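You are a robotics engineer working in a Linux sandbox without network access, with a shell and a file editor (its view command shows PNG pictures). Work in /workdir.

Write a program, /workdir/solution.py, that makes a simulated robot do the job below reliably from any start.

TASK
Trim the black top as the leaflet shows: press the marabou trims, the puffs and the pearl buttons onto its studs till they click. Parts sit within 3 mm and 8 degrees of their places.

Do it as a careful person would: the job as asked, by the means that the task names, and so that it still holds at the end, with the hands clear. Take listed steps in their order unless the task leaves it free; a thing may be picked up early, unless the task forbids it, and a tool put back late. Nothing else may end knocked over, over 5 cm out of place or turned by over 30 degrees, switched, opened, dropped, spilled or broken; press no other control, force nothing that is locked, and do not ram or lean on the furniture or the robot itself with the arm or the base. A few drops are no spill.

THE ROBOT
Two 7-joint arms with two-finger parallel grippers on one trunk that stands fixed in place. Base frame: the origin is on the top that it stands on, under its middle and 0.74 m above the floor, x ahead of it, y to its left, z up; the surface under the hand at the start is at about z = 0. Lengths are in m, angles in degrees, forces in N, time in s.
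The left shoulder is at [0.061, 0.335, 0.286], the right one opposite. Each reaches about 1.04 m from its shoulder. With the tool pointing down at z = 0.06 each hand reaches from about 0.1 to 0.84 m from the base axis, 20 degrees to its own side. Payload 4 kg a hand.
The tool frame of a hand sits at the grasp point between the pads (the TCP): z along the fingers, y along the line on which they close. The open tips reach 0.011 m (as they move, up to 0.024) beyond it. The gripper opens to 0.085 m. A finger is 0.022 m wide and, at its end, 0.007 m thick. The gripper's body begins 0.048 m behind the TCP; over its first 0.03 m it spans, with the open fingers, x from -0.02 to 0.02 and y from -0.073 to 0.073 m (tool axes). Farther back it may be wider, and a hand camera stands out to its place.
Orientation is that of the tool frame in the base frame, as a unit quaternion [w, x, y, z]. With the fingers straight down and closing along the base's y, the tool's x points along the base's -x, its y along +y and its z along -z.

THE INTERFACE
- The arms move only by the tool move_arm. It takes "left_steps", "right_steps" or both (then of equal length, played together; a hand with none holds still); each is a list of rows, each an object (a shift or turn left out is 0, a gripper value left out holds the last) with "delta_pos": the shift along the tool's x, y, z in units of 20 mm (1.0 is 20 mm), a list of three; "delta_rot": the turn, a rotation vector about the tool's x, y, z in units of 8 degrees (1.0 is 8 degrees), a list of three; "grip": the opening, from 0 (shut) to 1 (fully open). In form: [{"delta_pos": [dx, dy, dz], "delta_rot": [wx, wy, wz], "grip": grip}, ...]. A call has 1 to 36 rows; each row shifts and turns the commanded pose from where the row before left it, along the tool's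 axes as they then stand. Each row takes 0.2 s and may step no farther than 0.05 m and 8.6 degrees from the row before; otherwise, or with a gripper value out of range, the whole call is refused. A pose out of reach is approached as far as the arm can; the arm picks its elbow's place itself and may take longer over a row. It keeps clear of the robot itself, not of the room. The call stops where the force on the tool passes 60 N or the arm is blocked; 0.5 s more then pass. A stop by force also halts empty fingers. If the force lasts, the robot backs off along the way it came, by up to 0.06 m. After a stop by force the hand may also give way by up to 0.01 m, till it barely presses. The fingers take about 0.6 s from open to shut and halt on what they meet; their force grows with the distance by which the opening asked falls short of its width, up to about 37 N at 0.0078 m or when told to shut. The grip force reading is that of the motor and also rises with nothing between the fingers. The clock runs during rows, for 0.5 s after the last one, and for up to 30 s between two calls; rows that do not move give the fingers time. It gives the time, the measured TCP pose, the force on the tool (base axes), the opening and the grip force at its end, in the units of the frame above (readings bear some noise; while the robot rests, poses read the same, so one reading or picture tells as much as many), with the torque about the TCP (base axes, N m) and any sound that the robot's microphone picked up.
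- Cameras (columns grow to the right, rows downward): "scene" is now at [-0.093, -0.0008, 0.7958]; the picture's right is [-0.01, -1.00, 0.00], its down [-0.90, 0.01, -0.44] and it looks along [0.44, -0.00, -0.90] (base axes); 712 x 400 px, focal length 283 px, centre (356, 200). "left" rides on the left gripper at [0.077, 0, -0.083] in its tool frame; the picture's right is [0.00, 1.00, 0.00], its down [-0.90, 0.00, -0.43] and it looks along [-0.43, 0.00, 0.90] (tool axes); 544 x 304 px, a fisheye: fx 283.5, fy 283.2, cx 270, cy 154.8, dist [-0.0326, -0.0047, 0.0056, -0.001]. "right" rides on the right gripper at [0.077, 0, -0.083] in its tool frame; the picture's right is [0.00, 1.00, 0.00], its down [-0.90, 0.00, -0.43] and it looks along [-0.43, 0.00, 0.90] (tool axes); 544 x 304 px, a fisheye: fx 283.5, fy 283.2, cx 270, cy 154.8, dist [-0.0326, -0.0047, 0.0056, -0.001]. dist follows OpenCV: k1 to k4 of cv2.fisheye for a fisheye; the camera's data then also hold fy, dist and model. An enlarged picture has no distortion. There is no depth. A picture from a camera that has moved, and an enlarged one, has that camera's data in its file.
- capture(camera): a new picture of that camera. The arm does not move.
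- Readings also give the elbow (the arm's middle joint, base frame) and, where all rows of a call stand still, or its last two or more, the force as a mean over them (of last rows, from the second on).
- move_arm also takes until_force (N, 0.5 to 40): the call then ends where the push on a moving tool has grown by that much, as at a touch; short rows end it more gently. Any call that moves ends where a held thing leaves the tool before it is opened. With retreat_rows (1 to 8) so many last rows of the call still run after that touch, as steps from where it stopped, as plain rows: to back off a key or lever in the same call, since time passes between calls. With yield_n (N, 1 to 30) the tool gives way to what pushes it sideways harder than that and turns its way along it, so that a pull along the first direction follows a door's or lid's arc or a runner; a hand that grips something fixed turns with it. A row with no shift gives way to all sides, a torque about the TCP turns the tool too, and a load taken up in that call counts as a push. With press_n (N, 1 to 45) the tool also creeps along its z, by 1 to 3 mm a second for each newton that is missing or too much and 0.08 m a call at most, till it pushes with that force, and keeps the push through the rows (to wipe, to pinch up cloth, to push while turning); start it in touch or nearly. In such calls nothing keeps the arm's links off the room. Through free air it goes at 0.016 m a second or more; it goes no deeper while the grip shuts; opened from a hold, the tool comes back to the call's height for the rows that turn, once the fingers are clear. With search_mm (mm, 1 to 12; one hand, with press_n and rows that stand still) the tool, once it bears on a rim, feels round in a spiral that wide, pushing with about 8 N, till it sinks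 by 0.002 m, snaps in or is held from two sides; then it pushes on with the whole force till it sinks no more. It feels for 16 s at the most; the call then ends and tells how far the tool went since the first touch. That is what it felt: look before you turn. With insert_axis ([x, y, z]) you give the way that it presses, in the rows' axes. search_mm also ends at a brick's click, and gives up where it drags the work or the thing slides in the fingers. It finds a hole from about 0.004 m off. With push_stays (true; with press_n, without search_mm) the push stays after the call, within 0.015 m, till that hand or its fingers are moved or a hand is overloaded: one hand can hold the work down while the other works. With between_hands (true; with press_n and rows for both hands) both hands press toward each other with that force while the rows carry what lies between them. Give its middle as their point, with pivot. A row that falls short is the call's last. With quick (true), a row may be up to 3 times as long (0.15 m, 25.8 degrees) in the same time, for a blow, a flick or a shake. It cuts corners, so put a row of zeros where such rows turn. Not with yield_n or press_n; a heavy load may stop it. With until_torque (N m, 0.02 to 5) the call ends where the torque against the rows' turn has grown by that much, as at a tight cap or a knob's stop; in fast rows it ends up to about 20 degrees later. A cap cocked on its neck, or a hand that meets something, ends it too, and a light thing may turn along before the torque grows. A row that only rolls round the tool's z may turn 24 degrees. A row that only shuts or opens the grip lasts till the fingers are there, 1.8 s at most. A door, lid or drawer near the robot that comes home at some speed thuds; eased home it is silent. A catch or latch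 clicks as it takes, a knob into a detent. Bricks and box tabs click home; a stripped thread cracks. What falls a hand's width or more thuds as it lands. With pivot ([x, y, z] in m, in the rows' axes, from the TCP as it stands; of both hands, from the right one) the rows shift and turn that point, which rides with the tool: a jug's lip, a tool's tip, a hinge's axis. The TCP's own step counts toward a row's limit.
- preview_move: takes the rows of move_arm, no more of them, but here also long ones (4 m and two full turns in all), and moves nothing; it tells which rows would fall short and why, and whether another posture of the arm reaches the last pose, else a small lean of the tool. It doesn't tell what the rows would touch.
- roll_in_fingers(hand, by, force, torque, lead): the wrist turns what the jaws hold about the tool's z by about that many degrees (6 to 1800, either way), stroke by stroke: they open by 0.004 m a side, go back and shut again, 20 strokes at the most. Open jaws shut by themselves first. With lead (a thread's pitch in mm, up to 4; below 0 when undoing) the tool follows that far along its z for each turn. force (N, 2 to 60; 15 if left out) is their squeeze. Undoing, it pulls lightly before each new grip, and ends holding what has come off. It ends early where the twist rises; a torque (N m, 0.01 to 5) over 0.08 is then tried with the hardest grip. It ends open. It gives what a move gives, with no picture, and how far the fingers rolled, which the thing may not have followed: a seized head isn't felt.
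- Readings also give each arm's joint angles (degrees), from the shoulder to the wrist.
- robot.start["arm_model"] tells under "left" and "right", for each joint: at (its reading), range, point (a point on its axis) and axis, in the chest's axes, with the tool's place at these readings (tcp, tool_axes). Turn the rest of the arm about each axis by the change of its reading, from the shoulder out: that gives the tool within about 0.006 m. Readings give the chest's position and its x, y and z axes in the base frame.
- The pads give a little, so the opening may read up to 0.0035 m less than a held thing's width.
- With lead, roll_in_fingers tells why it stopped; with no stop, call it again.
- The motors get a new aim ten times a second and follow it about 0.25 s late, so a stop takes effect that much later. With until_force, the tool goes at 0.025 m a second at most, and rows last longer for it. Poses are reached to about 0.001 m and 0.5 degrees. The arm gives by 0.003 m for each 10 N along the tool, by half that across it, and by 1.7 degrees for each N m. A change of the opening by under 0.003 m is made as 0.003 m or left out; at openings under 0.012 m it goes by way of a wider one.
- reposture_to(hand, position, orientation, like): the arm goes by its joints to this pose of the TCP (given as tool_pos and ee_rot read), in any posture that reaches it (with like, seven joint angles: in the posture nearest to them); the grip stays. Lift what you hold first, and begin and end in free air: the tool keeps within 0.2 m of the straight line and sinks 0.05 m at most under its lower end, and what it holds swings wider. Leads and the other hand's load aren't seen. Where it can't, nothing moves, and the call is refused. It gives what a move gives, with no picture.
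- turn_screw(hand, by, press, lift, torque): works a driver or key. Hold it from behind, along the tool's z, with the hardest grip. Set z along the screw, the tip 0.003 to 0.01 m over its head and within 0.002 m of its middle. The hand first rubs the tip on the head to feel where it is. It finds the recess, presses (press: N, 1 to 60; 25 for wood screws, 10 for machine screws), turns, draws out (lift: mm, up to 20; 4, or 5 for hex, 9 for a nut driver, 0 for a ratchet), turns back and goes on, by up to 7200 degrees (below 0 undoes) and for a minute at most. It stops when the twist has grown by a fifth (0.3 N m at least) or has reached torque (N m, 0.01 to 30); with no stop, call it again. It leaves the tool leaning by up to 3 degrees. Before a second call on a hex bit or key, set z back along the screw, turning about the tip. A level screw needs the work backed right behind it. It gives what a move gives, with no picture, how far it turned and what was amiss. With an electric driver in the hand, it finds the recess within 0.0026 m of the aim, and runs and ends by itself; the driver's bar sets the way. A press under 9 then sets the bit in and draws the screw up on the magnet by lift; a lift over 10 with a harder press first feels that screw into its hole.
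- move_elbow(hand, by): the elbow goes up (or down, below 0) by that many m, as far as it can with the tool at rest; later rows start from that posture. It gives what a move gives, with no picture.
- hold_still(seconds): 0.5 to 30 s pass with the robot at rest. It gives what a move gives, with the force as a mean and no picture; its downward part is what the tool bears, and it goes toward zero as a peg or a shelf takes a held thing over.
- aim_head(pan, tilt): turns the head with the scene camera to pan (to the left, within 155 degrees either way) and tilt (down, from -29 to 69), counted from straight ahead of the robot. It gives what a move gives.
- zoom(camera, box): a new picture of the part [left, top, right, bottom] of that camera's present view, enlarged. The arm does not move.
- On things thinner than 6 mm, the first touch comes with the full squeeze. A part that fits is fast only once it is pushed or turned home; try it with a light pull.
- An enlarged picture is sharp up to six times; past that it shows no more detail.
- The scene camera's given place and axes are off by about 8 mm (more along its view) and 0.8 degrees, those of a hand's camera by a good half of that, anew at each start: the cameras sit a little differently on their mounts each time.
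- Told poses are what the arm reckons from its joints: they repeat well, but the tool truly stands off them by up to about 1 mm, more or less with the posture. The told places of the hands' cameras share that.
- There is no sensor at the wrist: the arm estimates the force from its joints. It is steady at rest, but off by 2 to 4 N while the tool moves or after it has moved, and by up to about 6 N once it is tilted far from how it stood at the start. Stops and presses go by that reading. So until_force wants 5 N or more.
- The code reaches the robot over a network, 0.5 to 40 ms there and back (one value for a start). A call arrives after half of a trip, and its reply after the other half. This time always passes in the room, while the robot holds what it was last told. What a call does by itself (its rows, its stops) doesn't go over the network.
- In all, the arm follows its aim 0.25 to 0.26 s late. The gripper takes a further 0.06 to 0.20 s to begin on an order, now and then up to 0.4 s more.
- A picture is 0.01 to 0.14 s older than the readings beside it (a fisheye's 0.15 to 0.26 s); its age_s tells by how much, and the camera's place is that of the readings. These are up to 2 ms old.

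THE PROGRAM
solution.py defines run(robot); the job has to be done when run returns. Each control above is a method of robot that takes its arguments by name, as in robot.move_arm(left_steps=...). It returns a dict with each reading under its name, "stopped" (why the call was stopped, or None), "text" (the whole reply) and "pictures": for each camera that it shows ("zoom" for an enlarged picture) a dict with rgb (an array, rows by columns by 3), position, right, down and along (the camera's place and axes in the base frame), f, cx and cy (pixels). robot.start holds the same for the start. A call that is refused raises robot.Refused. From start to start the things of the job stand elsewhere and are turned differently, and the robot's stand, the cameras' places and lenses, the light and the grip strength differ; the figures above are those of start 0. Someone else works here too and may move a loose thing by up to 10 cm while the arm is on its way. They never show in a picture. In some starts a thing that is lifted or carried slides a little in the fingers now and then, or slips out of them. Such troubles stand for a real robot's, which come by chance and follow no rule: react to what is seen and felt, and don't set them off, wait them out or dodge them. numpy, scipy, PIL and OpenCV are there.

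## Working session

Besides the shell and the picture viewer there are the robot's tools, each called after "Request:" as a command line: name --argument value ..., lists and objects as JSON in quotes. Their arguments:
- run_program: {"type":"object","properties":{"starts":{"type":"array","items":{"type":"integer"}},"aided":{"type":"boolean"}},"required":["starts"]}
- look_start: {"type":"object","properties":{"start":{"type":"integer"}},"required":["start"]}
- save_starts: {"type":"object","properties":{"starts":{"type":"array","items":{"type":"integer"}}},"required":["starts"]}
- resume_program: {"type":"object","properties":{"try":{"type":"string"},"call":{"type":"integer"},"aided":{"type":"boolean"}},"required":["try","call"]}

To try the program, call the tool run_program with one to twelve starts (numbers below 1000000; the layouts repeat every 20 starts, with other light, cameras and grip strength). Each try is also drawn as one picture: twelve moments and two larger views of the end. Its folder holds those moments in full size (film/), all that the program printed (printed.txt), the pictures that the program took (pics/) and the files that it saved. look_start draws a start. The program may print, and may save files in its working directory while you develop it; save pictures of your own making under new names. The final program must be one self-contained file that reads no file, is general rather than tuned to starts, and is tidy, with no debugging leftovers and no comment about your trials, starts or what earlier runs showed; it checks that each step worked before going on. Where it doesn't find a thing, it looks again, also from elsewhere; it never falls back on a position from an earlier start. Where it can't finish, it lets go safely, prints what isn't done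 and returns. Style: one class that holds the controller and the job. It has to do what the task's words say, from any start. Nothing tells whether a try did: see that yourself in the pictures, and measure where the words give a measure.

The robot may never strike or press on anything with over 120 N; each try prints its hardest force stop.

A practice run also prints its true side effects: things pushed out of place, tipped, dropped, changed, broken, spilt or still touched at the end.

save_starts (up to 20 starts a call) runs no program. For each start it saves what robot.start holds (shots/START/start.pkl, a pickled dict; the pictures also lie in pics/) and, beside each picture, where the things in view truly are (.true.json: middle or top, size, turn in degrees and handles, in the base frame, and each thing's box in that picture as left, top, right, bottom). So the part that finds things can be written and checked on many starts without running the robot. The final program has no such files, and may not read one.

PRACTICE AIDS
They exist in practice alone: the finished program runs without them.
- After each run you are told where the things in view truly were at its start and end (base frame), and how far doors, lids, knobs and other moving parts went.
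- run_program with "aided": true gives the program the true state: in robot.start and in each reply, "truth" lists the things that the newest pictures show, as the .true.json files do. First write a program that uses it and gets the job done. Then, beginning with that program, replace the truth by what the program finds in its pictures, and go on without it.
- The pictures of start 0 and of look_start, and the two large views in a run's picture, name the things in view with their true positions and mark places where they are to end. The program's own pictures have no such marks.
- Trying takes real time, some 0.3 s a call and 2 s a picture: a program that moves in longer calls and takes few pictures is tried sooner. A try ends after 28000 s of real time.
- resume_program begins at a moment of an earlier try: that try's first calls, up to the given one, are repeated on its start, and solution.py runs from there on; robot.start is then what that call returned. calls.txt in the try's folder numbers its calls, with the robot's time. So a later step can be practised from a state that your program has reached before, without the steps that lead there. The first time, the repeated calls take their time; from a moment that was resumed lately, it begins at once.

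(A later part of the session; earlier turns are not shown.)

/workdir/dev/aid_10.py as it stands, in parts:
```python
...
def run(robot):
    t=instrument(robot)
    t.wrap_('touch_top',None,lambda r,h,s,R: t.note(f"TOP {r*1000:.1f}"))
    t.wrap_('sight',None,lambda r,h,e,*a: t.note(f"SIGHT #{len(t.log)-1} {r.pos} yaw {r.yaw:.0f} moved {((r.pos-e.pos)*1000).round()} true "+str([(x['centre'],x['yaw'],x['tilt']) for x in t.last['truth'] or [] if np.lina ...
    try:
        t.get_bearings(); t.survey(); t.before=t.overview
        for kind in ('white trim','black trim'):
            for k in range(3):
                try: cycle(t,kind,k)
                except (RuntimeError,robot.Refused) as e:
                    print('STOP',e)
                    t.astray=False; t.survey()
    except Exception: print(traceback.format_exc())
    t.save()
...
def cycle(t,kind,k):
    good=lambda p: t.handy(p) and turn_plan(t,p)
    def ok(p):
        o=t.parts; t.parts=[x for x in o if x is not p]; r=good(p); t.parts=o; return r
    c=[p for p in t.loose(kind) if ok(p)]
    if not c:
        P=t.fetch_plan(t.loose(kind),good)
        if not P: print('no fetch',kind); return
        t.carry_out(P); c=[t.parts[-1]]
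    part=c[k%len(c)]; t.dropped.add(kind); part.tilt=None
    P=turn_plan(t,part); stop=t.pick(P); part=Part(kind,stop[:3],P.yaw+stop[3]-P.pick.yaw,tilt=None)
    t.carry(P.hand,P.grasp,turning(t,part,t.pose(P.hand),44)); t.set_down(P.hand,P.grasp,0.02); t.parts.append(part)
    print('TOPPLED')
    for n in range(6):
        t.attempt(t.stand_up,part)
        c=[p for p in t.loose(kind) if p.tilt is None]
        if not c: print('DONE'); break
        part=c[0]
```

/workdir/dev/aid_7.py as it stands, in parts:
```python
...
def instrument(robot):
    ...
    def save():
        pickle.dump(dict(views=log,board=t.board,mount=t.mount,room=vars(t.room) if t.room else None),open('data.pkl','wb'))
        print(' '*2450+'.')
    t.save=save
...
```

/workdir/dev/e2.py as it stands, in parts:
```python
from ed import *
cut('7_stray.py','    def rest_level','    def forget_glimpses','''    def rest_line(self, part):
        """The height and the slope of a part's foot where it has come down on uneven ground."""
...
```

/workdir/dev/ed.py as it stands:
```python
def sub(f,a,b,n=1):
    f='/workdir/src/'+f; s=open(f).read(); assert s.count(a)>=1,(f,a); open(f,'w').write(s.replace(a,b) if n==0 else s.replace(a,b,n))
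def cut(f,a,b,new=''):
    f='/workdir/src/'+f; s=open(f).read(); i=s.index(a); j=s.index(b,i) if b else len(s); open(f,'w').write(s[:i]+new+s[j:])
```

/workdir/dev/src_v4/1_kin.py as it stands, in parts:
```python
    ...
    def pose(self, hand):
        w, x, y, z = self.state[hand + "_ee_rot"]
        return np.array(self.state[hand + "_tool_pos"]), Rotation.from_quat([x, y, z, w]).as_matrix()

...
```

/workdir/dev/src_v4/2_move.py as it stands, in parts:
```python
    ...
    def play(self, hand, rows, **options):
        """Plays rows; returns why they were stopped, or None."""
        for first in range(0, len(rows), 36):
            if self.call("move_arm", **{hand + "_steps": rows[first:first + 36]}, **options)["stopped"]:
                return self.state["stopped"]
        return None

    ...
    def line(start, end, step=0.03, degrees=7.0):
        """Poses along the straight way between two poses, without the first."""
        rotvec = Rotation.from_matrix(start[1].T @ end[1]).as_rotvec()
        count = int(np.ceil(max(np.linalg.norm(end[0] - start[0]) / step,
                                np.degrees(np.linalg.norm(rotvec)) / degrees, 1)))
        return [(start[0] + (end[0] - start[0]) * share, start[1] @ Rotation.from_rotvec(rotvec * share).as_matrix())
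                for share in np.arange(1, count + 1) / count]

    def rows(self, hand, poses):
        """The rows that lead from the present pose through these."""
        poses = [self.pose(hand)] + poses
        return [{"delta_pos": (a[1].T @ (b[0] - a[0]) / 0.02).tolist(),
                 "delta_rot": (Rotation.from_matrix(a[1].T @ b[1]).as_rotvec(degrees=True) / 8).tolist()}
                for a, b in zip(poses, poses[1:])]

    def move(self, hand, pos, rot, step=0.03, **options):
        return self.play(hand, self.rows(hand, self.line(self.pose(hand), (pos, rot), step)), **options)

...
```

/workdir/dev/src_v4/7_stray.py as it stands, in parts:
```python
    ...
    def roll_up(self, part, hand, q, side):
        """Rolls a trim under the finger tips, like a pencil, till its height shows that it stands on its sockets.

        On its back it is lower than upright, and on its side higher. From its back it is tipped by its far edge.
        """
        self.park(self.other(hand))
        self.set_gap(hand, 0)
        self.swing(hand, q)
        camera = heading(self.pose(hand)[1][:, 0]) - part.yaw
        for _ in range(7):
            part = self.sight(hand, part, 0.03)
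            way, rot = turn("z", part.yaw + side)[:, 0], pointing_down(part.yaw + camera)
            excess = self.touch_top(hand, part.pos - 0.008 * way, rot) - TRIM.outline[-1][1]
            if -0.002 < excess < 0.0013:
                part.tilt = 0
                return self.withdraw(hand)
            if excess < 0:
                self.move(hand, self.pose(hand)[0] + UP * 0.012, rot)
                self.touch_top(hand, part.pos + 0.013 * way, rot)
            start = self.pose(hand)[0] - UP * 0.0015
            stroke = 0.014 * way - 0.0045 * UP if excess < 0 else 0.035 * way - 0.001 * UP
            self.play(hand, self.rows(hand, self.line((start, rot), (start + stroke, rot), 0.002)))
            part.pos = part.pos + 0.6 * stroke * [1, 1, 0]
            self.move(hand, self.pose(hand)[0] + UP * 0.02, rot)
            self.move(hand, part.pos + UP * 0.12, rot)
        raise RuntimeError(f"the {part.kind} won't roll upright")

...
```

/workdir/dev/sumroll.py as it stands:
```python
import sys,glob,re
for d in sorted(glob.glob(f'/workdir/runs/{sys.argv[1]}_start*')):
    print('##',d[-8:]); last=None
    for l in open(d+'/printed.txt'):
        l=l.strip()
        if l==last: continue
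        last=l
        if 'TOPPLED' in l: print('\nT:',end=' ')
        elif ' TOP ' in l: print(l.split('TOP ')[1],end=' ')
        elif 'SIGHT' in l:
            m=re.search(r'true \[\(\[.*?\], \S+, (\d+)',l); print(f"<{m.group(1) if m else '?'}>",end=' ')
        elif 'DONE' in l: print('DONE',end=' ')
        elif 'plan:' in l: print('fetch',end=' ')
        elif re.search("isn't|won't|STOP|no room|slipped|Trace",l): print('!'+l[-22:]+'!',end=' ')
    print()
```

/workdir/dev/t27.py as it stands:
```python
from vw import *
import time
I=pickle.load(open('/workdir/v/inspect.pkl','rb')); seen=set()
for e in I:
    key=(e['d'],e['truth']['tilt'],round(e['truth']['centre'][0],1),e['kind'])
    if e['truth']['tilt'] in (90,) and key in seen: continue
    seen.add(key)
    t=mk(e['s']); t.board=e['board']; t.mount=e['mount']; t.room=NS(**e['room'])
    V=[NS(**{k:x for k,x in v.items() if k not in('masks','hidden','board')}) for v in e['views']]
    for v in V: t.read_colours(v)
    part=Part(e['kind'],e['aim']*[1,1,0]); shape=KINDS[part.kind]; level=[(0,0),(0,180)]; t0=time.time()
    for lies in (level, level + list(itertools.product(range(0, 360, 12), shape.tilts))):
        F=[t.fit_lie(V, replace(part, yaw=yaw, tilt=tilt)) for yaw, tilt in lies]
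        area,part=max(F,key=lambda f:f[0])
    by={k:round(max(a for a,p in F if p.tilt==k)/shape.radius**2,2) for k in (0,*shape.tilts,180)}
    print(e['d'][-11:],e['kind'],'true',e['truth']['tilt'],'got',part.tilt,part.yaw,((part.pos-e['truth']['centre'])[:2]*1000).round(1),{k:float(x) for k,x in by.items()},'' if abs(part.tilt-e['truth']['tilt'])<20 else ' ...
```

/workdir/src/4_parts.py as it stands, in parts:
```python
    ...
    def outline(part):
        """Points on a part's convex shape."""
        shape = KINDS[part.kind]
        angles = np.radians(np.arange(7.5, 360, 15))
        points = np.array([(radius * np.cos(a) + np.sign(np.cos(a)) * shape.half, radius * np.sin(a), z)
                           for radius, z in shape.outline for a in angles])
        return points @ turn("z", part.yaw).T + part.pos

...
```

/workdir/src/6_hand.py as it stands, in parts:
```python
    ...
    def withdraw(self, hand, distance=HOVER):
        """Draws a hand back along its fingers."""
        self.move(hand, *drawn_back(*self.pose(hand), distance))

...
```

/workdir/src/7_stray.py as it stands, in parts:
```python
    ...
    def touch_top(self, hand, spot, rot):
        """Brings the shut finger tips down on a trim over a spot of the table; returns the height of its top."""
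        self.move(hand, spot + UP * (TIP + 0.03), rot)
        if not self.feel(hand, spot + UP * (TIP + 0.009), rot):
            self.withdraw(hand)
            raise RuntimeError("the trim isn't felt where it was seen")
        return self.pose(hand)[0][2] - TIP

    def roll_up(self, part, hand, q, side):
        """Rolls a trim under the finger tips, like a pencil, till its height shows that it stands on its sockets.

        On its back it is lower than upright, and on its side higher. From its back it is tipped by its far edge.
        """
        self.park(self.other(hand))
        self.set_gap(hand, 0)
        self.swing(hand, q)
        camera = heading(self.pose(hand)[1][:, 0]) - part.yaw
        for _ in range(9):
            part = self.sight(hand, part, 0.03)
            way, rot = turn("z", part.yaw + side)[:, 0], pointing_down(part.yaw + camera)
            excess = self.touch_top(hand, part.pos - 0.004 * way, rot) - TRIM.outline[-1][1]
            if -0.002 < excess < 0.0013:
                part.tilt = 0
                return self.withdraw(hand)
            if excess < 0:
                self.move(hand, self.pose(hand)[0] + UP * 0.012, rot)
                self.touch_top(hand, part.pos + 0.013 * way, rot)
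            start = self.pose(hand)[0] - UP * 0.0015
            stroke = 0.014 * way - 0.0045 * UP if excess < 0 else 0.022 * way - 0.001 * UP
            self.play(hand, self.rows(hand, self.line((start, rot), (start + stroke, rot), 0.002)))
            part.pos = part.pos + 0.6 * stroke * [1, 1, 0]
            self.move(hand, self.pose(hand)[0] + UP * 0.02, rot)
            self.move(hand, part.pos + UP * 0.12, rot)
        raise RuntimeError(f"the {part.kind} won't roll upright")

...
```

```bash
cd /workdir
cd dev; cat > e3.py <<'E'
from ed import *
cut('7_stray.py','            excess = self.touch_top','        raise RuntimeError(f"the {part.kind} won','''            excess = self.touch_top(hand, part.pos, rot) - TRIM.outline[-1][1]
            self.ease_up(hand)
            if -0.002 < excess < 0.0013:
                part.tilt = 0
                return self.withdraw(hand)
            ahead, length, descent = (0.013, 0.014, 0.0045) if excess < 0 else (-0.006, 0.032, 0.001)
            self.touch_top(hand, part.pos + ahead * way, rot)
            start = self.pose(hand)[0] - UP * 0.0015
            end = start + length * way - descent * UP
            self.play(hand, self.rows(hand, self.line((start, rot), (end, rot), 0.002)))
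            self.ease_up(hand)
            part.pos = part.pos + 0.5 * length * way
            self.move(hand, part.pos + UP * 0.12, rot)
''')
sub('7_stray.py','''    def roll_up(self''','''    def ease_up(self, hand):
        """Lifts the finger tips off a trim, so slowly that it doesn't spring away."""
        pos, rot = self.pose(hand)
        self.move(hand, pos + UP * 0.014, rot, 0.0008)

    def roll_up(self''')
sub('7_stray.py','for _ in range(9):','for _ in range(7):')
E
python3 e3.py; cd ..; sed -i 's/for k in range(3):/for k in range(2):/; s/for n in range(6):/for n in range(3):/' dev/aid_10.py; sed -i "s/print(' '\*2450+'.')/print('-'*60)/" dev/aid_7.py; sh dev/build.sh dev/aid_10.py
```

```text
(no output)
```

Request:
run_program --starts '[0,3,7,12]' --aided true

```text
start 0: the program ran to its end; ended at 637 s after 302 calls; force stops 0; side effects: none; picture: runs/034_start0/film.png
truly, at the start (base frame, m): marabou trim middle [0.488, 0.183, 0.01], turned -113.0 degrees; marabou trim middle [0.209, 0.356, 0.01], turned -85.0 degrees; marabou trim middle [0.073, 0.143, 0.01], turned -21.0 degrees; marabou trim middle [0.253, -0.394, 0.01], turned -121.0 degrees; marabou trim middle [0.404, -0.474, 0.01], turned -160.0 degrees; marabou trim middle [0.422, -0.353, 0.01], turned 3.0 degrees; marabou puff middle [0.574, 0.28, 0.014], turned 133.0 degrees; marabou puff middle [0.57, 0.178, 0.014], turned -155.0 degrees; pearl button middle [0.354, -0.411, 0.007], turned 139.0 degrees; pearl button middle [0.492, -0.41, 0.007], turned 142.0 degrees; pearl button middle [0.638, -0.393, 0.007], turned -49.0 degrees; trimming leaflet middle [0.594, -0.1, 0.133], turned -90.0 degrees
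truly, at the end (base frame, m): marabou trim middle [0.376, 0.242, 0.01], turned -111.0 degrees; marabou trim middle [0.308, -0.547, 0.01], turned -40.0 degrees; marabou trim middle [0.073, 0.143, 0.01], turned -21.0 degrees; marabou trim middle [0.253, -0.394, 0.01], turned -121.0 degrees; marabou trim middle [0.409, -0.49, 0.01], turned -160.0 degrees; marabou trim middle [0.422, -0.353, 0.01], turned 3.0 degrees; marabou puff middle [0.574, 0.28, 0.014], turned 133.0 degrees; marabou puff middle [0.57, 0.178, 0.014], turned -155.0 degrees; pearl button middle [0.354, -0.411, 0.007], turned 139.0 degrees; pearl button middle [0.492, -0.41, 0.007], turned 142.0 degrees; pearl button middle [0.638, -0.393, 0.007], turned -49.0 degrees; trimming leaflet middle [0.594, -0.1, 0.133], turned -90.0 degrees
5 -0.4721  0.    ] yaw 20 moved [-0.  1.  0.] true [([0.403, -0.473, 0.012], -160.0, 54)]
[ 491.3 s] touch [ 0.5  0.  13.9] F [-0.3, 0.4, -0.1]
[ 492.6 s] touch [ 0.4  0.3 14. ] F [-0.9, -0.2, 0.2]
[ 492.6 s] TOP 23.0
[ 492.6 s] TOP 23.0
[ 500.0 s] touch [ 0.  -0.2 13.8] F [-0.9, 0.8, -1.3]
[ 501.2 s] touch [ 0.3 -0.7 13.8] F [-0.9, 0.9, -0.9]
[ 501.2 s] TOP 22.8
[ 501.2 s] TOP 22.8
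[ 511.4 s] SIGHT #33 [ 0.4061 -0.4847  0.    ] yaw 20 moved [-1.  2.  0.] true [([0.407, -0.484, 0.01], -160.0, 0)]
[ 516.1 s] touch [ 0.4 -0.5  9.9] F [0.1, 0.5, -1.2]
[ 517.3 s] touch [ 0.5 -0.5  9.9] F [0.4, 0.5, -1.2]
[ 517.3 s] TOP 18.9
[ 517.3 s] TOP 18.9
DONE
[ 530.8 s] SIGHT #34 [ 0.4069 -0.4844  0.    ] yaw 20 moved [1. 0. 0.] true [([0.407, -0.484, 0.01], -160.0, 0)]
[ 536.7 s] grip None gap 0.0228 force 36.4
[ 541.9 s] touch [ 0.   0.  13.1] F [-2.4, -0.4, 0.5]
[ 542.8 s] touch [ 0.2  0.1 13.2] F [-1.7, -0.6, -0.1]
TOPPLED
[ 551.1 s] SIGHT #35 [ 0.3964 -0.4588  0.    ] yaw 20 moved [-10.  26.   0.] true [([0.397, -0.459, 0.01], -160.0, 180)]
[ 556.6 s] touch [ 0.8 -0.1  5.7] F [-0.7, 0.0, -1.3]
[ 557.8 s] touch [ 1.  -0.2  5.7] F [-1.2, 0.0, -1.4]
[ 557.8 s] TOP 14.7
[ 557.8 s] TOP 14.7
[ 566.9 s] touch [ 0.3 -0.4  5.6] F [-0.3, -0.8, 0.0]
[ 568.3 s] touch [ 0.4 -0.4  5.7] F [-0.1, -0.4, -0.2]
[ 568.3 s] TOP 14.7
[ 568.3 s] TOP 14.7
[ 576.7 s] SIGHT #36 [ 0.3983 -0.4645  0.    ] yaw 20 moved [-0.  1.  0.] true [([0.399, -0.464, 0.01], -160.0, 135)]
[ 581.2 s] touch [ 0.1 -0.2 12.6] F [0.0, 0.8, 0.0]
[ 582.4 s] touch [ 0.1 -0.2 12.7] F [0.4, -0.1, -1.6]
[ 582.4 s] TOP 21.7
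[ 582.4 s] TOP 21.7
[ 590.2 s] touch [ 0.6 -0.2 12.5] F [0.3, 0.4, -1.1]
[ 591.4 s] touch [ 0.5 -0.1 12.5] F [0.1, 0.1, -0.7]
[ 591.4 s] TOP 21.5
[ 591.4 s] TOP 21.5
[ 601.5 s] SIGHT #37 [ 0.4038 -0.4783  0.    ] yaw 20 moved [-0.  1.  0.] true [([0.405, -0.479, 0.012], -160.0, 54)]
[ 605.1 s] touch [-0.6 -0.  13.8] F [-1.7, 0.0, -0.3]
[ 606.5 s] touch [-0.3 -0.6 13.8] F [-0.8, 0.4, -0.7]
[ 606.5 s] TOP 22.8
[ 606.5 s] TOP 22.8
[ 614.0 s] touch [-0.2 -0.5 13.9] F [-1.4, 0.0, -1.5]
[ 615.2 s] touch [ 0.3 -0.1 13.9] F [-0.5, -1.6, -1.0]
[ 615.2 s] TOP 22.9
[ 615.2 s] TOP 22.9
[ 625.4 s] SIGHT #38 [ 0.4081 -0.4907  0.    ] yaw 20 moved [-1.  3.  0.] true [([0.409, -0.49, 0.01], -160.0, 0)]
[ 630.1 s] touch [ 0.2 -0.3  9.8] F [-0.2, -0.7, -1.0]
[ 631.3 s] touch [ 0.3 -0.3  9.8] F [-0.5, -0.7, -0.7]
[ 631.3 s] TOP 18.8
[ 631.3 s] TOP 18.8
DONE
------------------------------------------------------------

start 3: the program ran to its end; ended at 646 s after 309 calls; force stops 0; side effects: none; picture: runs/034_start3/film.png
truly, at the start (base frame, m): marabou trim middle [0.331, 0.443, 0.01], turned 166.0 degrees; marabou trim middle [0.416, 0.33, 0.01], turned -89.0 degrees; marabou trim middle [0.049, 0.205, 0.01], turned -31.0 degrees; marabou trim middle [0.167, -0.313, 0.01], turned 48.0 degrees; marabou trim middle [0.346, -0.343, 0.01], turned -99.0 degrees; marabou trim middle [0.549, -0.355, 0.01], turned -59.0 degrees; marabou puff middle [0.217, 0.302, 0.014], turned -25.0 degrees; marabou puff middle [0.473, 0.277, 0.014], turned -137.0 degrees; pearl button middle [0.297, -0.358, 0.007], turned -170.0 degrees; pearl button middle [0.451, -0.343, 0.007], turned -84.0 degrees; pearl button middle [0.218, -0.418, 0.007], turned -49.0 degrees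; trimming leaflet middle [0.539, 0.004, 0.133], turned -91.0 degrees
truly, at the end (base frame, m): marabou trim middle [0.324, 0.497, 0.01], turned -104.0 degrees; marabou trim middle [0.332, 0.285, 0.01], turned -86.0 degrees; marabou trim middle [0.049, 0.205, 0.01], turned -31.0 degrees; marabou trim middle [0.373, 0.444, 0.01], turned 48.0 degrees; marabou trim middle [0.346, -0.343, 0.01], turned -99.0 degrees; marabou trim middle [0.458, -0.49, 0.01], turned 30.0 degrees; marabou puff middle [0.217, 0.302, 0.014], turned -25.0 degrees; marabou puff middle [0.473, 0.277, 0.014], turned -137.0 degrees; pearl button middle [0.297, -0.358, 0.007], turned -170.0 degrees; pearl button middle [0.451, -0.343, 0.007], turned -84.0 degrees; pearl button middle [0.218, -0.418, 0.007], turned -49.0 degrees
 -0.2 12.8] F [1.1, 1.5, 3.9]
[ 497.6 s] touch [ 0.1 -0.4 12.7] F [1.4, 1.6, 2.7]
TOPPLED
[ 507.2 s] SIGHT #38 [ 0.4283 -0.4394  0.    ] yaw 210 moved [2. 1. 0.] true [([0.429, -0.441, 0.012], 30.0, 54)]
[ 511.2 s] touch [ 0.2  0.9 13.9] F [-1.2, 1.7, 2.0]
[ 512.5 s] touch [ 0.2  0.9 13.9] F [-1.5, 1.9, 1.5]
[ 512.5 s] TOP 22.9
[ 512.5 s] TOP 22.9
[ 520.0 s] touch [-0.4  0.1 13.8] F [0.2, 0.9, 1.3]
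[ 521.2 s] touch [-0.2  0.1 13.8] F [0.3, 1.0, 1.2]
[ 521.2 s] TOP 22.8
[ 521.2 s] TOP 22.8
[ 531.4 s] SIGHT #39 [ 0.4371 -0.4541  0.    ] yaw 210 moved [ 1. -1.  0.] true [([0.437, -0.454, 0.01], 30.0, 135)]
[ 536.0 s] touch [-0.1 -0.3 12.5] F [-1.5, 1.9, 2.3]
[ 537.2 s] touch [ 0.1 -0.1 12.6] F [-0.4, 2.9, 1.1]
[ 537.2 s] TOP 21.6
[ 537.2 s] TOP 21.6
[ 545.4 s] touch [ 0.9 -0.1 12.5] F [0.3, 2.0, 1.8]
[ 546.8 s] touch [ 0.2 -0.  12.8] F [0.8, 1.5, 1.9]
[ 548.1 s] touch [ 0.5  0.5 12.5] F [0.1, 2.1, 2.8]
[ 548.1 s] TOP 21.5
[ 548.1 s] TOP 21.5
[ 558.4 s] SIGHT #40 [ 0.4408 -0.4608  0.    ] yaw 210 moved [-4.  7.  0.] true [([0.441, -0.461, 0.01], 30.0, 180)]
[ 564.8 s] touch [-0.1 -0.6  5.6] F [-1.9, 1.9, 1.4]
[ 566.0 s] touch [-0.  -0.6  5.7] F [-1.9, 1.9, 1.4]
[ 566.0 s] TOP 14.7
[ 566.0 s] TOP 14.7
[ 575.9 s] touch [ 0.  -0.   5.8] F [0.0, 0.4, 3.1]
[ 577.1 s] touch [-0.1 -0.   5.8] F [-0.1, 0.4, 3.2]
[ 577.1 s] TOP 14.8
[ 577.1 s] TOP 14.8
[ 585.5 s] SIGHT #41 [ 0.4443 -0.4674  0.    ] yaw 210 moved [-0. -1.  0.] true [([0.444, -0.467, 0.01], 30.0, 135)]
[ 589.7 s] touch [ 0.1 -0.2 12.7] F [0.5, 0.2, 1.3]
[ 590.9 s] touch [ 0.2 -0.2 12.7] F [0.9, 0.1, 1.8]
[ 590.9 s] TOP 21.7
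[ 590.9 s] TOP 21.7
[ 598.7 s] touch [ 0.  -0.5 12.6] F [-0.2, 1.7, 0.7]
[ 599.9 s] touch [ 0.  -0.5 12.6] F [-0.4, 2.1, 0.6]
[ 599.9 s] TOP 21.6
[ 599.9 s] TOP 21.6
[ 610.1 s] SIGHT #42 [ 0.4519 -0.4793  0.    ] yaw 210 moved [-0.  2.  0.] true [([0.452, -0.48, 0.012], 30.0, 54)]
[ 614.2 s] touch [ 0.3 -0.  13.8] F [-0.8, 0.3, 1.2]
[ 615.6 s] touch [ 0.4 -0.1 13.8] F [-1.8, 0.3, 1.4]
[ 615.6 s] TOP 22.8
[ 615.6 s] TOP 22.8
[ 623.4 s] touch [ 0.5 -0.9 13.9] F [0.8, -0.1, 0.4]
[ 624.9 s] touch [ 0.5 -0.9 13.8] F [0.5, -0.6, 1.5]
[ 624.9 s] TOP 22.8
[ 624.9 s] TOP 22.8
[ 635.1 s] SIGHT #43 [ 0.4584 -0.4903  0.    ] yaw 211 moved [-2.  3.  0.] true [([0.458, -0.49, 0.01], 30.0, 0)]
[ 639.6 s] touch [-0.2  0.1  9.9] F [0.6, 1.9, 4.1]
[ 640.9 s] touch [-0.1  0.1  9.9] F [1.1, 1.5, 3.6]
[ 640.9 s] TOP 18.9
[ 640.9 s] TOP 18.9
DONE
------------------------------------------------------------

start 7: the program ran to its end; ended at 602 s after 297 calls; force stops 0; side effects: none; picture: runs/034_start7/film.png
truly, at the start (base frame, m): marabou trim middle [0.237, 0.399, 0.01], turned -175.0 degrees; marabou trim middle [0.539, 0.43, 0.01], turned 62.0 degrees; marabou trim middle [0.51, 0.303, 0.01], turned -76.0 degrees; marabou trim middle [0.19, -0.423, 0.01], turned 125.0 degrees; marabou trim middle [0.546, -0.342, 0.01], turned 96.0 degrees; marabou trim middle [0.194, -0.306, 0.01], turned -143.0 degrees; marabou puff middle [0.349, 0.347, 0.014], turned 47.0 degrees; marabou puff middle [0.331, 0.273, 0.014], turned -75.0 degrees; pearl button middle [0.303, -0.308, 0.007], turned 137.0 degrees; pearl button middle [0.409, -0.356, 0.007], turned -45.0 degrees; pearl button middle [0.346, -0.304, 0.007], turned -97.0 degrees; trimming leaflet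 middle [0.541, -0.007, 0.133], turned -91.0 degrees
truly, at the end (base frame, m): marabou trim middle [0.237, 0.399, 0.01], turned -175.0 degrees; marabou trim middle [0.368, 0.466, 0.01], turned 64.0 degrees; marabou trim middle [0.435, 0.315, 0.01], turned -120.0 degrees; marabou trim middle [0.19, -0.423, 0.01], turned 125.0 degrees; marabou trim middle [0.438, -0.448, 0.01], turned -129.0 degrees; marabou trim middle [0.194, -0.306, 0.01], turned -143.0 degrees; marabou puff middle [0.349, 0.347, 0.014], turned 47.0 degrees; marabou puff middle [0.331, 0.273, 0.014], turned -75.0 degrees; pearl button middle [0.303, -0.308, 0.007], turned 137.0 degrees; pearl button middle [0.409, -0.356, 0.007], turned -45.0 degrees; pearl button middle [0.346, -0.304, 0.007], turned -97.0 degrees
IGHT #32 [ 0.4259 -0.4373  0.    ] yaw 51 moved [-1.  1.  0.] true [([0.426, -0.438, 0.012], -130.0, 54)]
[ 454.7 s] touch [ 1.1 -0.5 13.7] F [1.3, -0.3, -1.0]
[ 456.0 s] touch [ 0.7 -0.2 13.7] F [2.2, -0.4, 0.3]
[ 456.0 s] TOP 22.7
[ 456.0 s] TOP 22.7
[ 463.4 s] touch [-0.3 -0.8 13.9] F [0.9, 0.2, 0.4]
[ 464.6 s] touch [-0.1 -0.6 13.9] F [-0.1, -0.4, 0.4]
[ 464.6 s] TOP 22.9
[ 464.6 s] TOP 22.9
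[ 474.7 s] SIGHT #33 [ 0.4358 -0.4456  0.    ] yaw 50 moved [-2.  2.  0.] true [([0.435, -0.445, 0.01], -130.0, 0)]
[ 479.4 s] touch [ 0.5 -0.3  9.6] F [0.7, -1.4, 0.1]
[ 480.6 s] touch [ 0.8 -0.3  9.7] F [0.1, -0.6, 3.0]
[ 480.6 s] TOP 18.7
[ 480.6 s] TOP 18.7
DONE
[ 494.3 s] SIGHT #34 [ 0.4366 -0.4448  0.    ] yaw 51 moved [1. 1. 0.] true [([0.435, -0.445, 0.01], -130.0, 0)]
[ 500.7 s] grip None gap 0.0224 force 37.6
[ 505.6 s] touch [ 0.5 -0.6 12.9] F [-0.3, 0.4, 1.4]
[ 506.7 s] touch [ 0.5 -0.6 12.9] F [-0.1, 1.3, 2.3]
TOPPLED
[ 516.5 s] SIGHT #35 [ 0.4151 -0.4292  0.    ] yaw 51 moved [-21.  15.   0.] true [([0.415, -0.429, 0.01], -129.0, 180)]
[ 521.9 s] touch [-0.2 -0.1  5.6] F [0.0, -1.2, 0.4]
[ 523.2 s] touch [-0.1 -0.2  5.6] F [0.4, -0.6, 0.0]
[ 523.2 s] TOP 14.6
[ 523.2 s] TOP 14.6
[ 532.3 s] touch [-0.5 -0.8  5.7] F [0.1, 0.4, -0.9]
[ 533.5 s] touch [-0.2 -0.8  5.6] F [0.9, -0.6, -0.4]
[ 533.5 s] TOP 14.6
[ 533.5 s] TOP 14.6
[ 541.8 s] SIGHT #36 [ 0.4177 -0.4305  0.    ] yaw 51 moved [-3.  3.  0.] true [([0.417, -0.431, 0.01], -129.0, 135)]
[ 546.2 s] touch [ 0.2  0.  12.4] F [1.6, 0.0, -0.1]
[ 547.4 s] touch [ 0.1  0.  12.4] F [1.5, -0.8, 0.6]
[ 547.4 s] TOP 21.4
[ 547.4 s] TOP 21.4
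[ 555.1 s] touch [-0.4 -0.3 12.6] F [1.0, 0.1, 0.2]
[ 556.3 s] touch [ 0.  -0.4 12.5] F [1.1, 0.0, -0.3]
[ 556.3 s] TOP 21.5
[ 556.3 s] TOP 21.5
[ 566.4 s] SIGHT #37 [ 0.4294 -0.4401  0.    ] yaw 51 moved [-1.  1.  0.] true [([0.429, -0.441, 0.012], -129.0, 54)]
[ 570.5 s] touch [ 0.8 -0.  13.8] F [0.3, -2.0, 0.0]
[ 571.8 s] touch [ 0.8 -0.  13.8] F [0.3, -2.2, -0.2]
[ 571.8 s] TOP 22.8
[ 571.8 s] TOP 22.8
[ 579.3 s] touch [ 0.2 -0.1 13.9] F [0.5, -0.3, -0.7]
[ 580.5 s] touch [ 0.3 -0.2 13.9] F [1.6, -1.1, -0.9]
[ 580.5 s] TOP 22.9
[ 580.5 s] TOP 22.9
[ 590.6 s] SIGHT #38 [ 0.4394 -0.4486  0.    ] yaw 51 moved [-3.  2.  0.] true [([0.438, -0.448, 0.01], -129.0, 0)]
[ 595.3 s] touch [ 0.2 -0.1  9.6] F [1.2, -0.4, 0.4]
[ 596.5 s] touch [ 0.3 -0.1  9.6] F [0.9, -0.5, 0.1]
[ 596.5 s] TOP 18.6
[ 596.5 s] TOP 18.6
DONE
------------------------------------------------------------

start 12: the program ran to its end; ended at 683 s after 348 calls; force stops 0; side effects: none; picture: runs/034_start12/film.png
truly, at the start (base frame, m): marabou trim middle [0.348, 0.388, 0.01], turned -173.0 degrees; marabou trim middle [0.481, 0.316, 0.01], turned -110.0 degrees; marabou trim middle [0.167, 0.224, 0.01], turned -156.0 degrees; marabou trim middle [0.6, -0.461, 0.01], turned -47.0 degrees; marabou trim middle [0.402, -0.276, 0.01], turned -145.0 degrees; marabou trim middle [0.256, -0.301, 0.01], turned -114.0 degrees; marabou puff middle [0.683, 0.26, 0.014], turned -87.0 degrees; marabou puff middle [0.402, 0.282, 0.014], turned -156.0 degrees; pearl button middle [0.574, -0.324, 0.007], turned 61.0 degrees; pearl button middle [0.61, -0.255, 0.007], turned 75.0 degrees; pearl button middle [0.408, -0.348, 0.007], turned 99.0 degrees; trimming leaflet middle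 [0.643, 0.004, 0.133], turned -92.0 degrees
truly, at the end (base frame, m): marabou trim middle [0.393, 0.452, 0.01], turned -169.0 degrees; marabou trim middle [0.486, 0.314, 0.01], turned -110.0 degrees; marabou trim middle [0.167, 0.224, 0.01], turned -156.0 degrees; marabou trim middle [0.571, -0.438, 0.01], turned -47.0 degrees; marabou trim middle [0.337, -0.339, 0.01], turned 169.0 degrees; marabou trim middle [0.256, -0.301, 0.01], turned -114.0 degrees; marabou puff middle [0.683, 0.26, 0.014], turned -87.0 degrees; marabou puff middle [0.402, 0.282, 0.014], turned -156.0 degrees; pearl button middle [0.574, -0.324, 0.007], turned 61.0 degrees; pearl button middle [0.61, -0.255, 0.007], turned 75.0 degrees; pearl button middle [0.408, -0.348, 0.007], turned 99.0 degrees
 1.7, 2.0]
[ 535.5 s] TOP 18.6
[ 535.5 s] TOP 18.6
DONE
[ 540.7 s] plan: #37 black trim [ 0.4017 -0.277   0.    ] yaw 35 tilt 0.0 -> [ 0.3261 -0.4006  0.    ] spot right [0. 0.] along 0.000 keep 0.02
[ 553.5 s] SIGHT #37 [ 0.402  -0.2765  0.    ] yaw 34 moved [0. 1. 0.] true [([0.402, -0.276, 0.01], -145.0, 0)]
      #38 truth u trim [0.402, -0.276, 0.01] in tool [ 0.  0. 19.] yaw -145.0 tilt 0 z [0.0, 0.019]
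[ 558.2 s] ends [-0.2  0.6]
[ 559.4 s] grip None gap 0.022 force 37.1
[ 567.6 s] touch [0.7 0.3 2.8] F [0.9, 1.8, 2.1]
[ 568.7 s] touch [0.6 0.4 2.8] F [0.3, 1.6, 2.7]
[ 576.1 s] SIGHT #39 [ 0.3265 -0.4007  0.    ] yaw -10 moved [ 0. -0.  0.] true [([0.327, -0.401, 0.01], 170.0, 0)]
[ 581.1 s] touch [ 0.1 -0.3  1.8] F [0.8, 0.3, 2.5]
[ 582.2 s] touch [-0.1 -0.6  1.9] F [0.6, 0.9, 1.7]
[ 583.1 s] grip None gap 0.0227 force 37.5
[ 588.2 s] touch [-0.1 -0.6 11.3] F [1.4, 1.5, 3.8]
[ 589.1 s] touch [-0.1 -0.6 11.3] F [1.1, 1.8, 3.1]
TOPPLED
[ 599.9 s] SIGHT #40 [ 0.3313 -0.3741  0.    ] yaw -11 moved [ 5. 27.  0.] true [([0.332, -0.374, 0.01], 169.0, 180)]
[ 605.4 s] touch [-0.1 -1.   5.6] F [1.6, 1.3, 3.0]
[ 606.6 s] touch [ 0.1 -0.5  5.6] F [2.0, 1.4, 2.6]
[ 606.6 s] TOP 14.6
[ 606.6 s] TOP 14.6
[ 615.4 s] touch [-0.3  0.5  5.6] F [0.9, -0.7, 2.1]
[ 616.6 s] touch [-0.  -0.1  5.6] F [1.2, 0.1, 1.5]
[ 616.6 s] TOP 14.6
[ 616.6 s] TOP 14.6
[ 624.9 s] SIGHT #41 [ 0.3319 -0.3659  0.    ] yaw -11 moved [-1.  1.  0.] true [([0.333, -0.366, 0.01], 170.0, 135)]
[ 628.7 s] touch [ 0.  -0.5 12.6] F [2.6, 1.4, 2.4]
[ 629.9 s] touch [ 0.1 -0.6 12.6] F [2.2, 1.1, 2.0]
[ 629.9 s] TOP 21.6
[ 629.9 s] TOP 21.6
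[ 637.5 s] touch [ 0.3 -0.1 12.8] F [2.4, 1.6, 2.0]
[ 638.7 s] touch [ 0.3 -0.2 12.8] F [1.8, 1.9, 7.9]
[ 638.7 s] TOP 21.8
[ 638.7 s] TOP 21.8
[ 648.8 s] SIGHT #42 [ 0.3353 -0.3511  0.    ] yaw -11 moved [ 0. -1.  0.] true [([0.336, -0.35, 0.012], 169.0, 54)]
[ 652.5 s] touch [ 0.6  0.4 13.7] F [1.2, 1.4, 2.4]
[ 653.5 s] touch [ 0.7  0.5 13.7] F [1.1, 1.4, 2.0]
[ 653.5 s] TOP 22.7
[ 653.5 s] TOP 22.7
[ 660.8 s] touch [ 0.1  0.4 13.6] F [2.6, 0.8, 2.3]
[ 661.8 s] touch [-0.1  0.2 13.6] F [2.8, 0.1, 1.9]
[ 661.8 s] TOP 22.6
[ 661.8 s] TOP 22.6
[ 671.9 s] SIGHT #43 [ 0.3369 -0.3389  0.    ] yaw -10 moved [-1. -4.  0.] true [([0.338, -0.339, 0.01], 169.0, 0)]
[ 676.5 s] touch [-0.  -0.1  9.6] F [1.5, 1.7, 2.4]
[ 677.6 s] touch [ 0.2 -0.1  9.6] F [1.5, 1.3, 2.1]
[ 677.6 s] TOP 18.6
[ 677.6 s] TOP 18.6
DONE
------------------------------------------------------------
```

```bash
cd /workdir; python3 dev/sumroll.py 034 | cut -c1-300
```

```text
## 4_start0
fetch <0> <0> 
T: <180> 14.5 14.5 <135> 21.3 21.4 <54> 22.7 22.9 <0> 18.8 DONE fetch <0> <0> 
T: <180> 14.4 14.5 <135> 21.6 21.8 <54> 23.0 23.1 <0> 18.9 DONE <0> 
T: <180> 14.7 14.6 <135> 21.9 21.7 <54> 23.0 22.8 <0> 18.9 DONE <0> 
T: <180> 14.7 14.7 <135> 21.7 21.5 <54> 22.8 22.9 <0> 18.8 DONE 
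## _start12
<0> 
T: fetch !sn't seen where it lay! <180> 14.8 14.8 <135> 21.8 21.8 <54> 22.8 22.8 <0> 18.8 DONE <0> 
T: !sn't seen where it lay! <90> 21.9 21.7 <?> 14.6 14.7 <135> 21.7 21.6 <54> 23.1 22.9 <0> 18.9 DONE fetch <0> <0> 
T: <54> 22.8 22.7 <135> 21.4 21.6 <180> 14.3 14.3 <135> 21.4 21.2 <54> 22.6 22.4 <0> 18.6 DONE fetch <0> <0> 
T: <180> 14.6 14.6 <135> 21.6 21.8 <54> 22.7 22.6 <0> 18.6 DONE 
## 4_start3
fetch <0> !t round the white trim! fetch <0> <0> 
T: <?> 14.3 14.5 <135> 21.4 21.5 <54> 22.8 22.6 <0> 18.9 DONE fetch <0> <0> 
T: <180> 14.5 14.5 <135> 21.6 21.6 <54> 22.8 23.0 <0> 18.8 DONE fetch <0> <0> 
T: <54> 22.9 22.8 <135> 21.6 21.5 <180> 14.7 14.8 <135> 21.7 21.6 <54> 22.8 22.8 <0> 18.9 DONE 
## 4_start7
fetch <0> <0> 
T: <180> 14.6 14.7 <135> 21.8 21.7 <54> 22.8 22.8 <0> 19.1 DONE fetch <0> <0> 
T: <90> 22.0 21.9 <0> 18.8 DONE fetch <0> <0> 
T: <?> 14.5 14.6 <135> 21.7 21.6 <54> 22.7 22.9 <0> 18.7 DONE <0> 
T: <180> 14.6 14.6 <135> 21.4 21.5 <54> 22.8 22.9 <0> 18.6 DONE 
```

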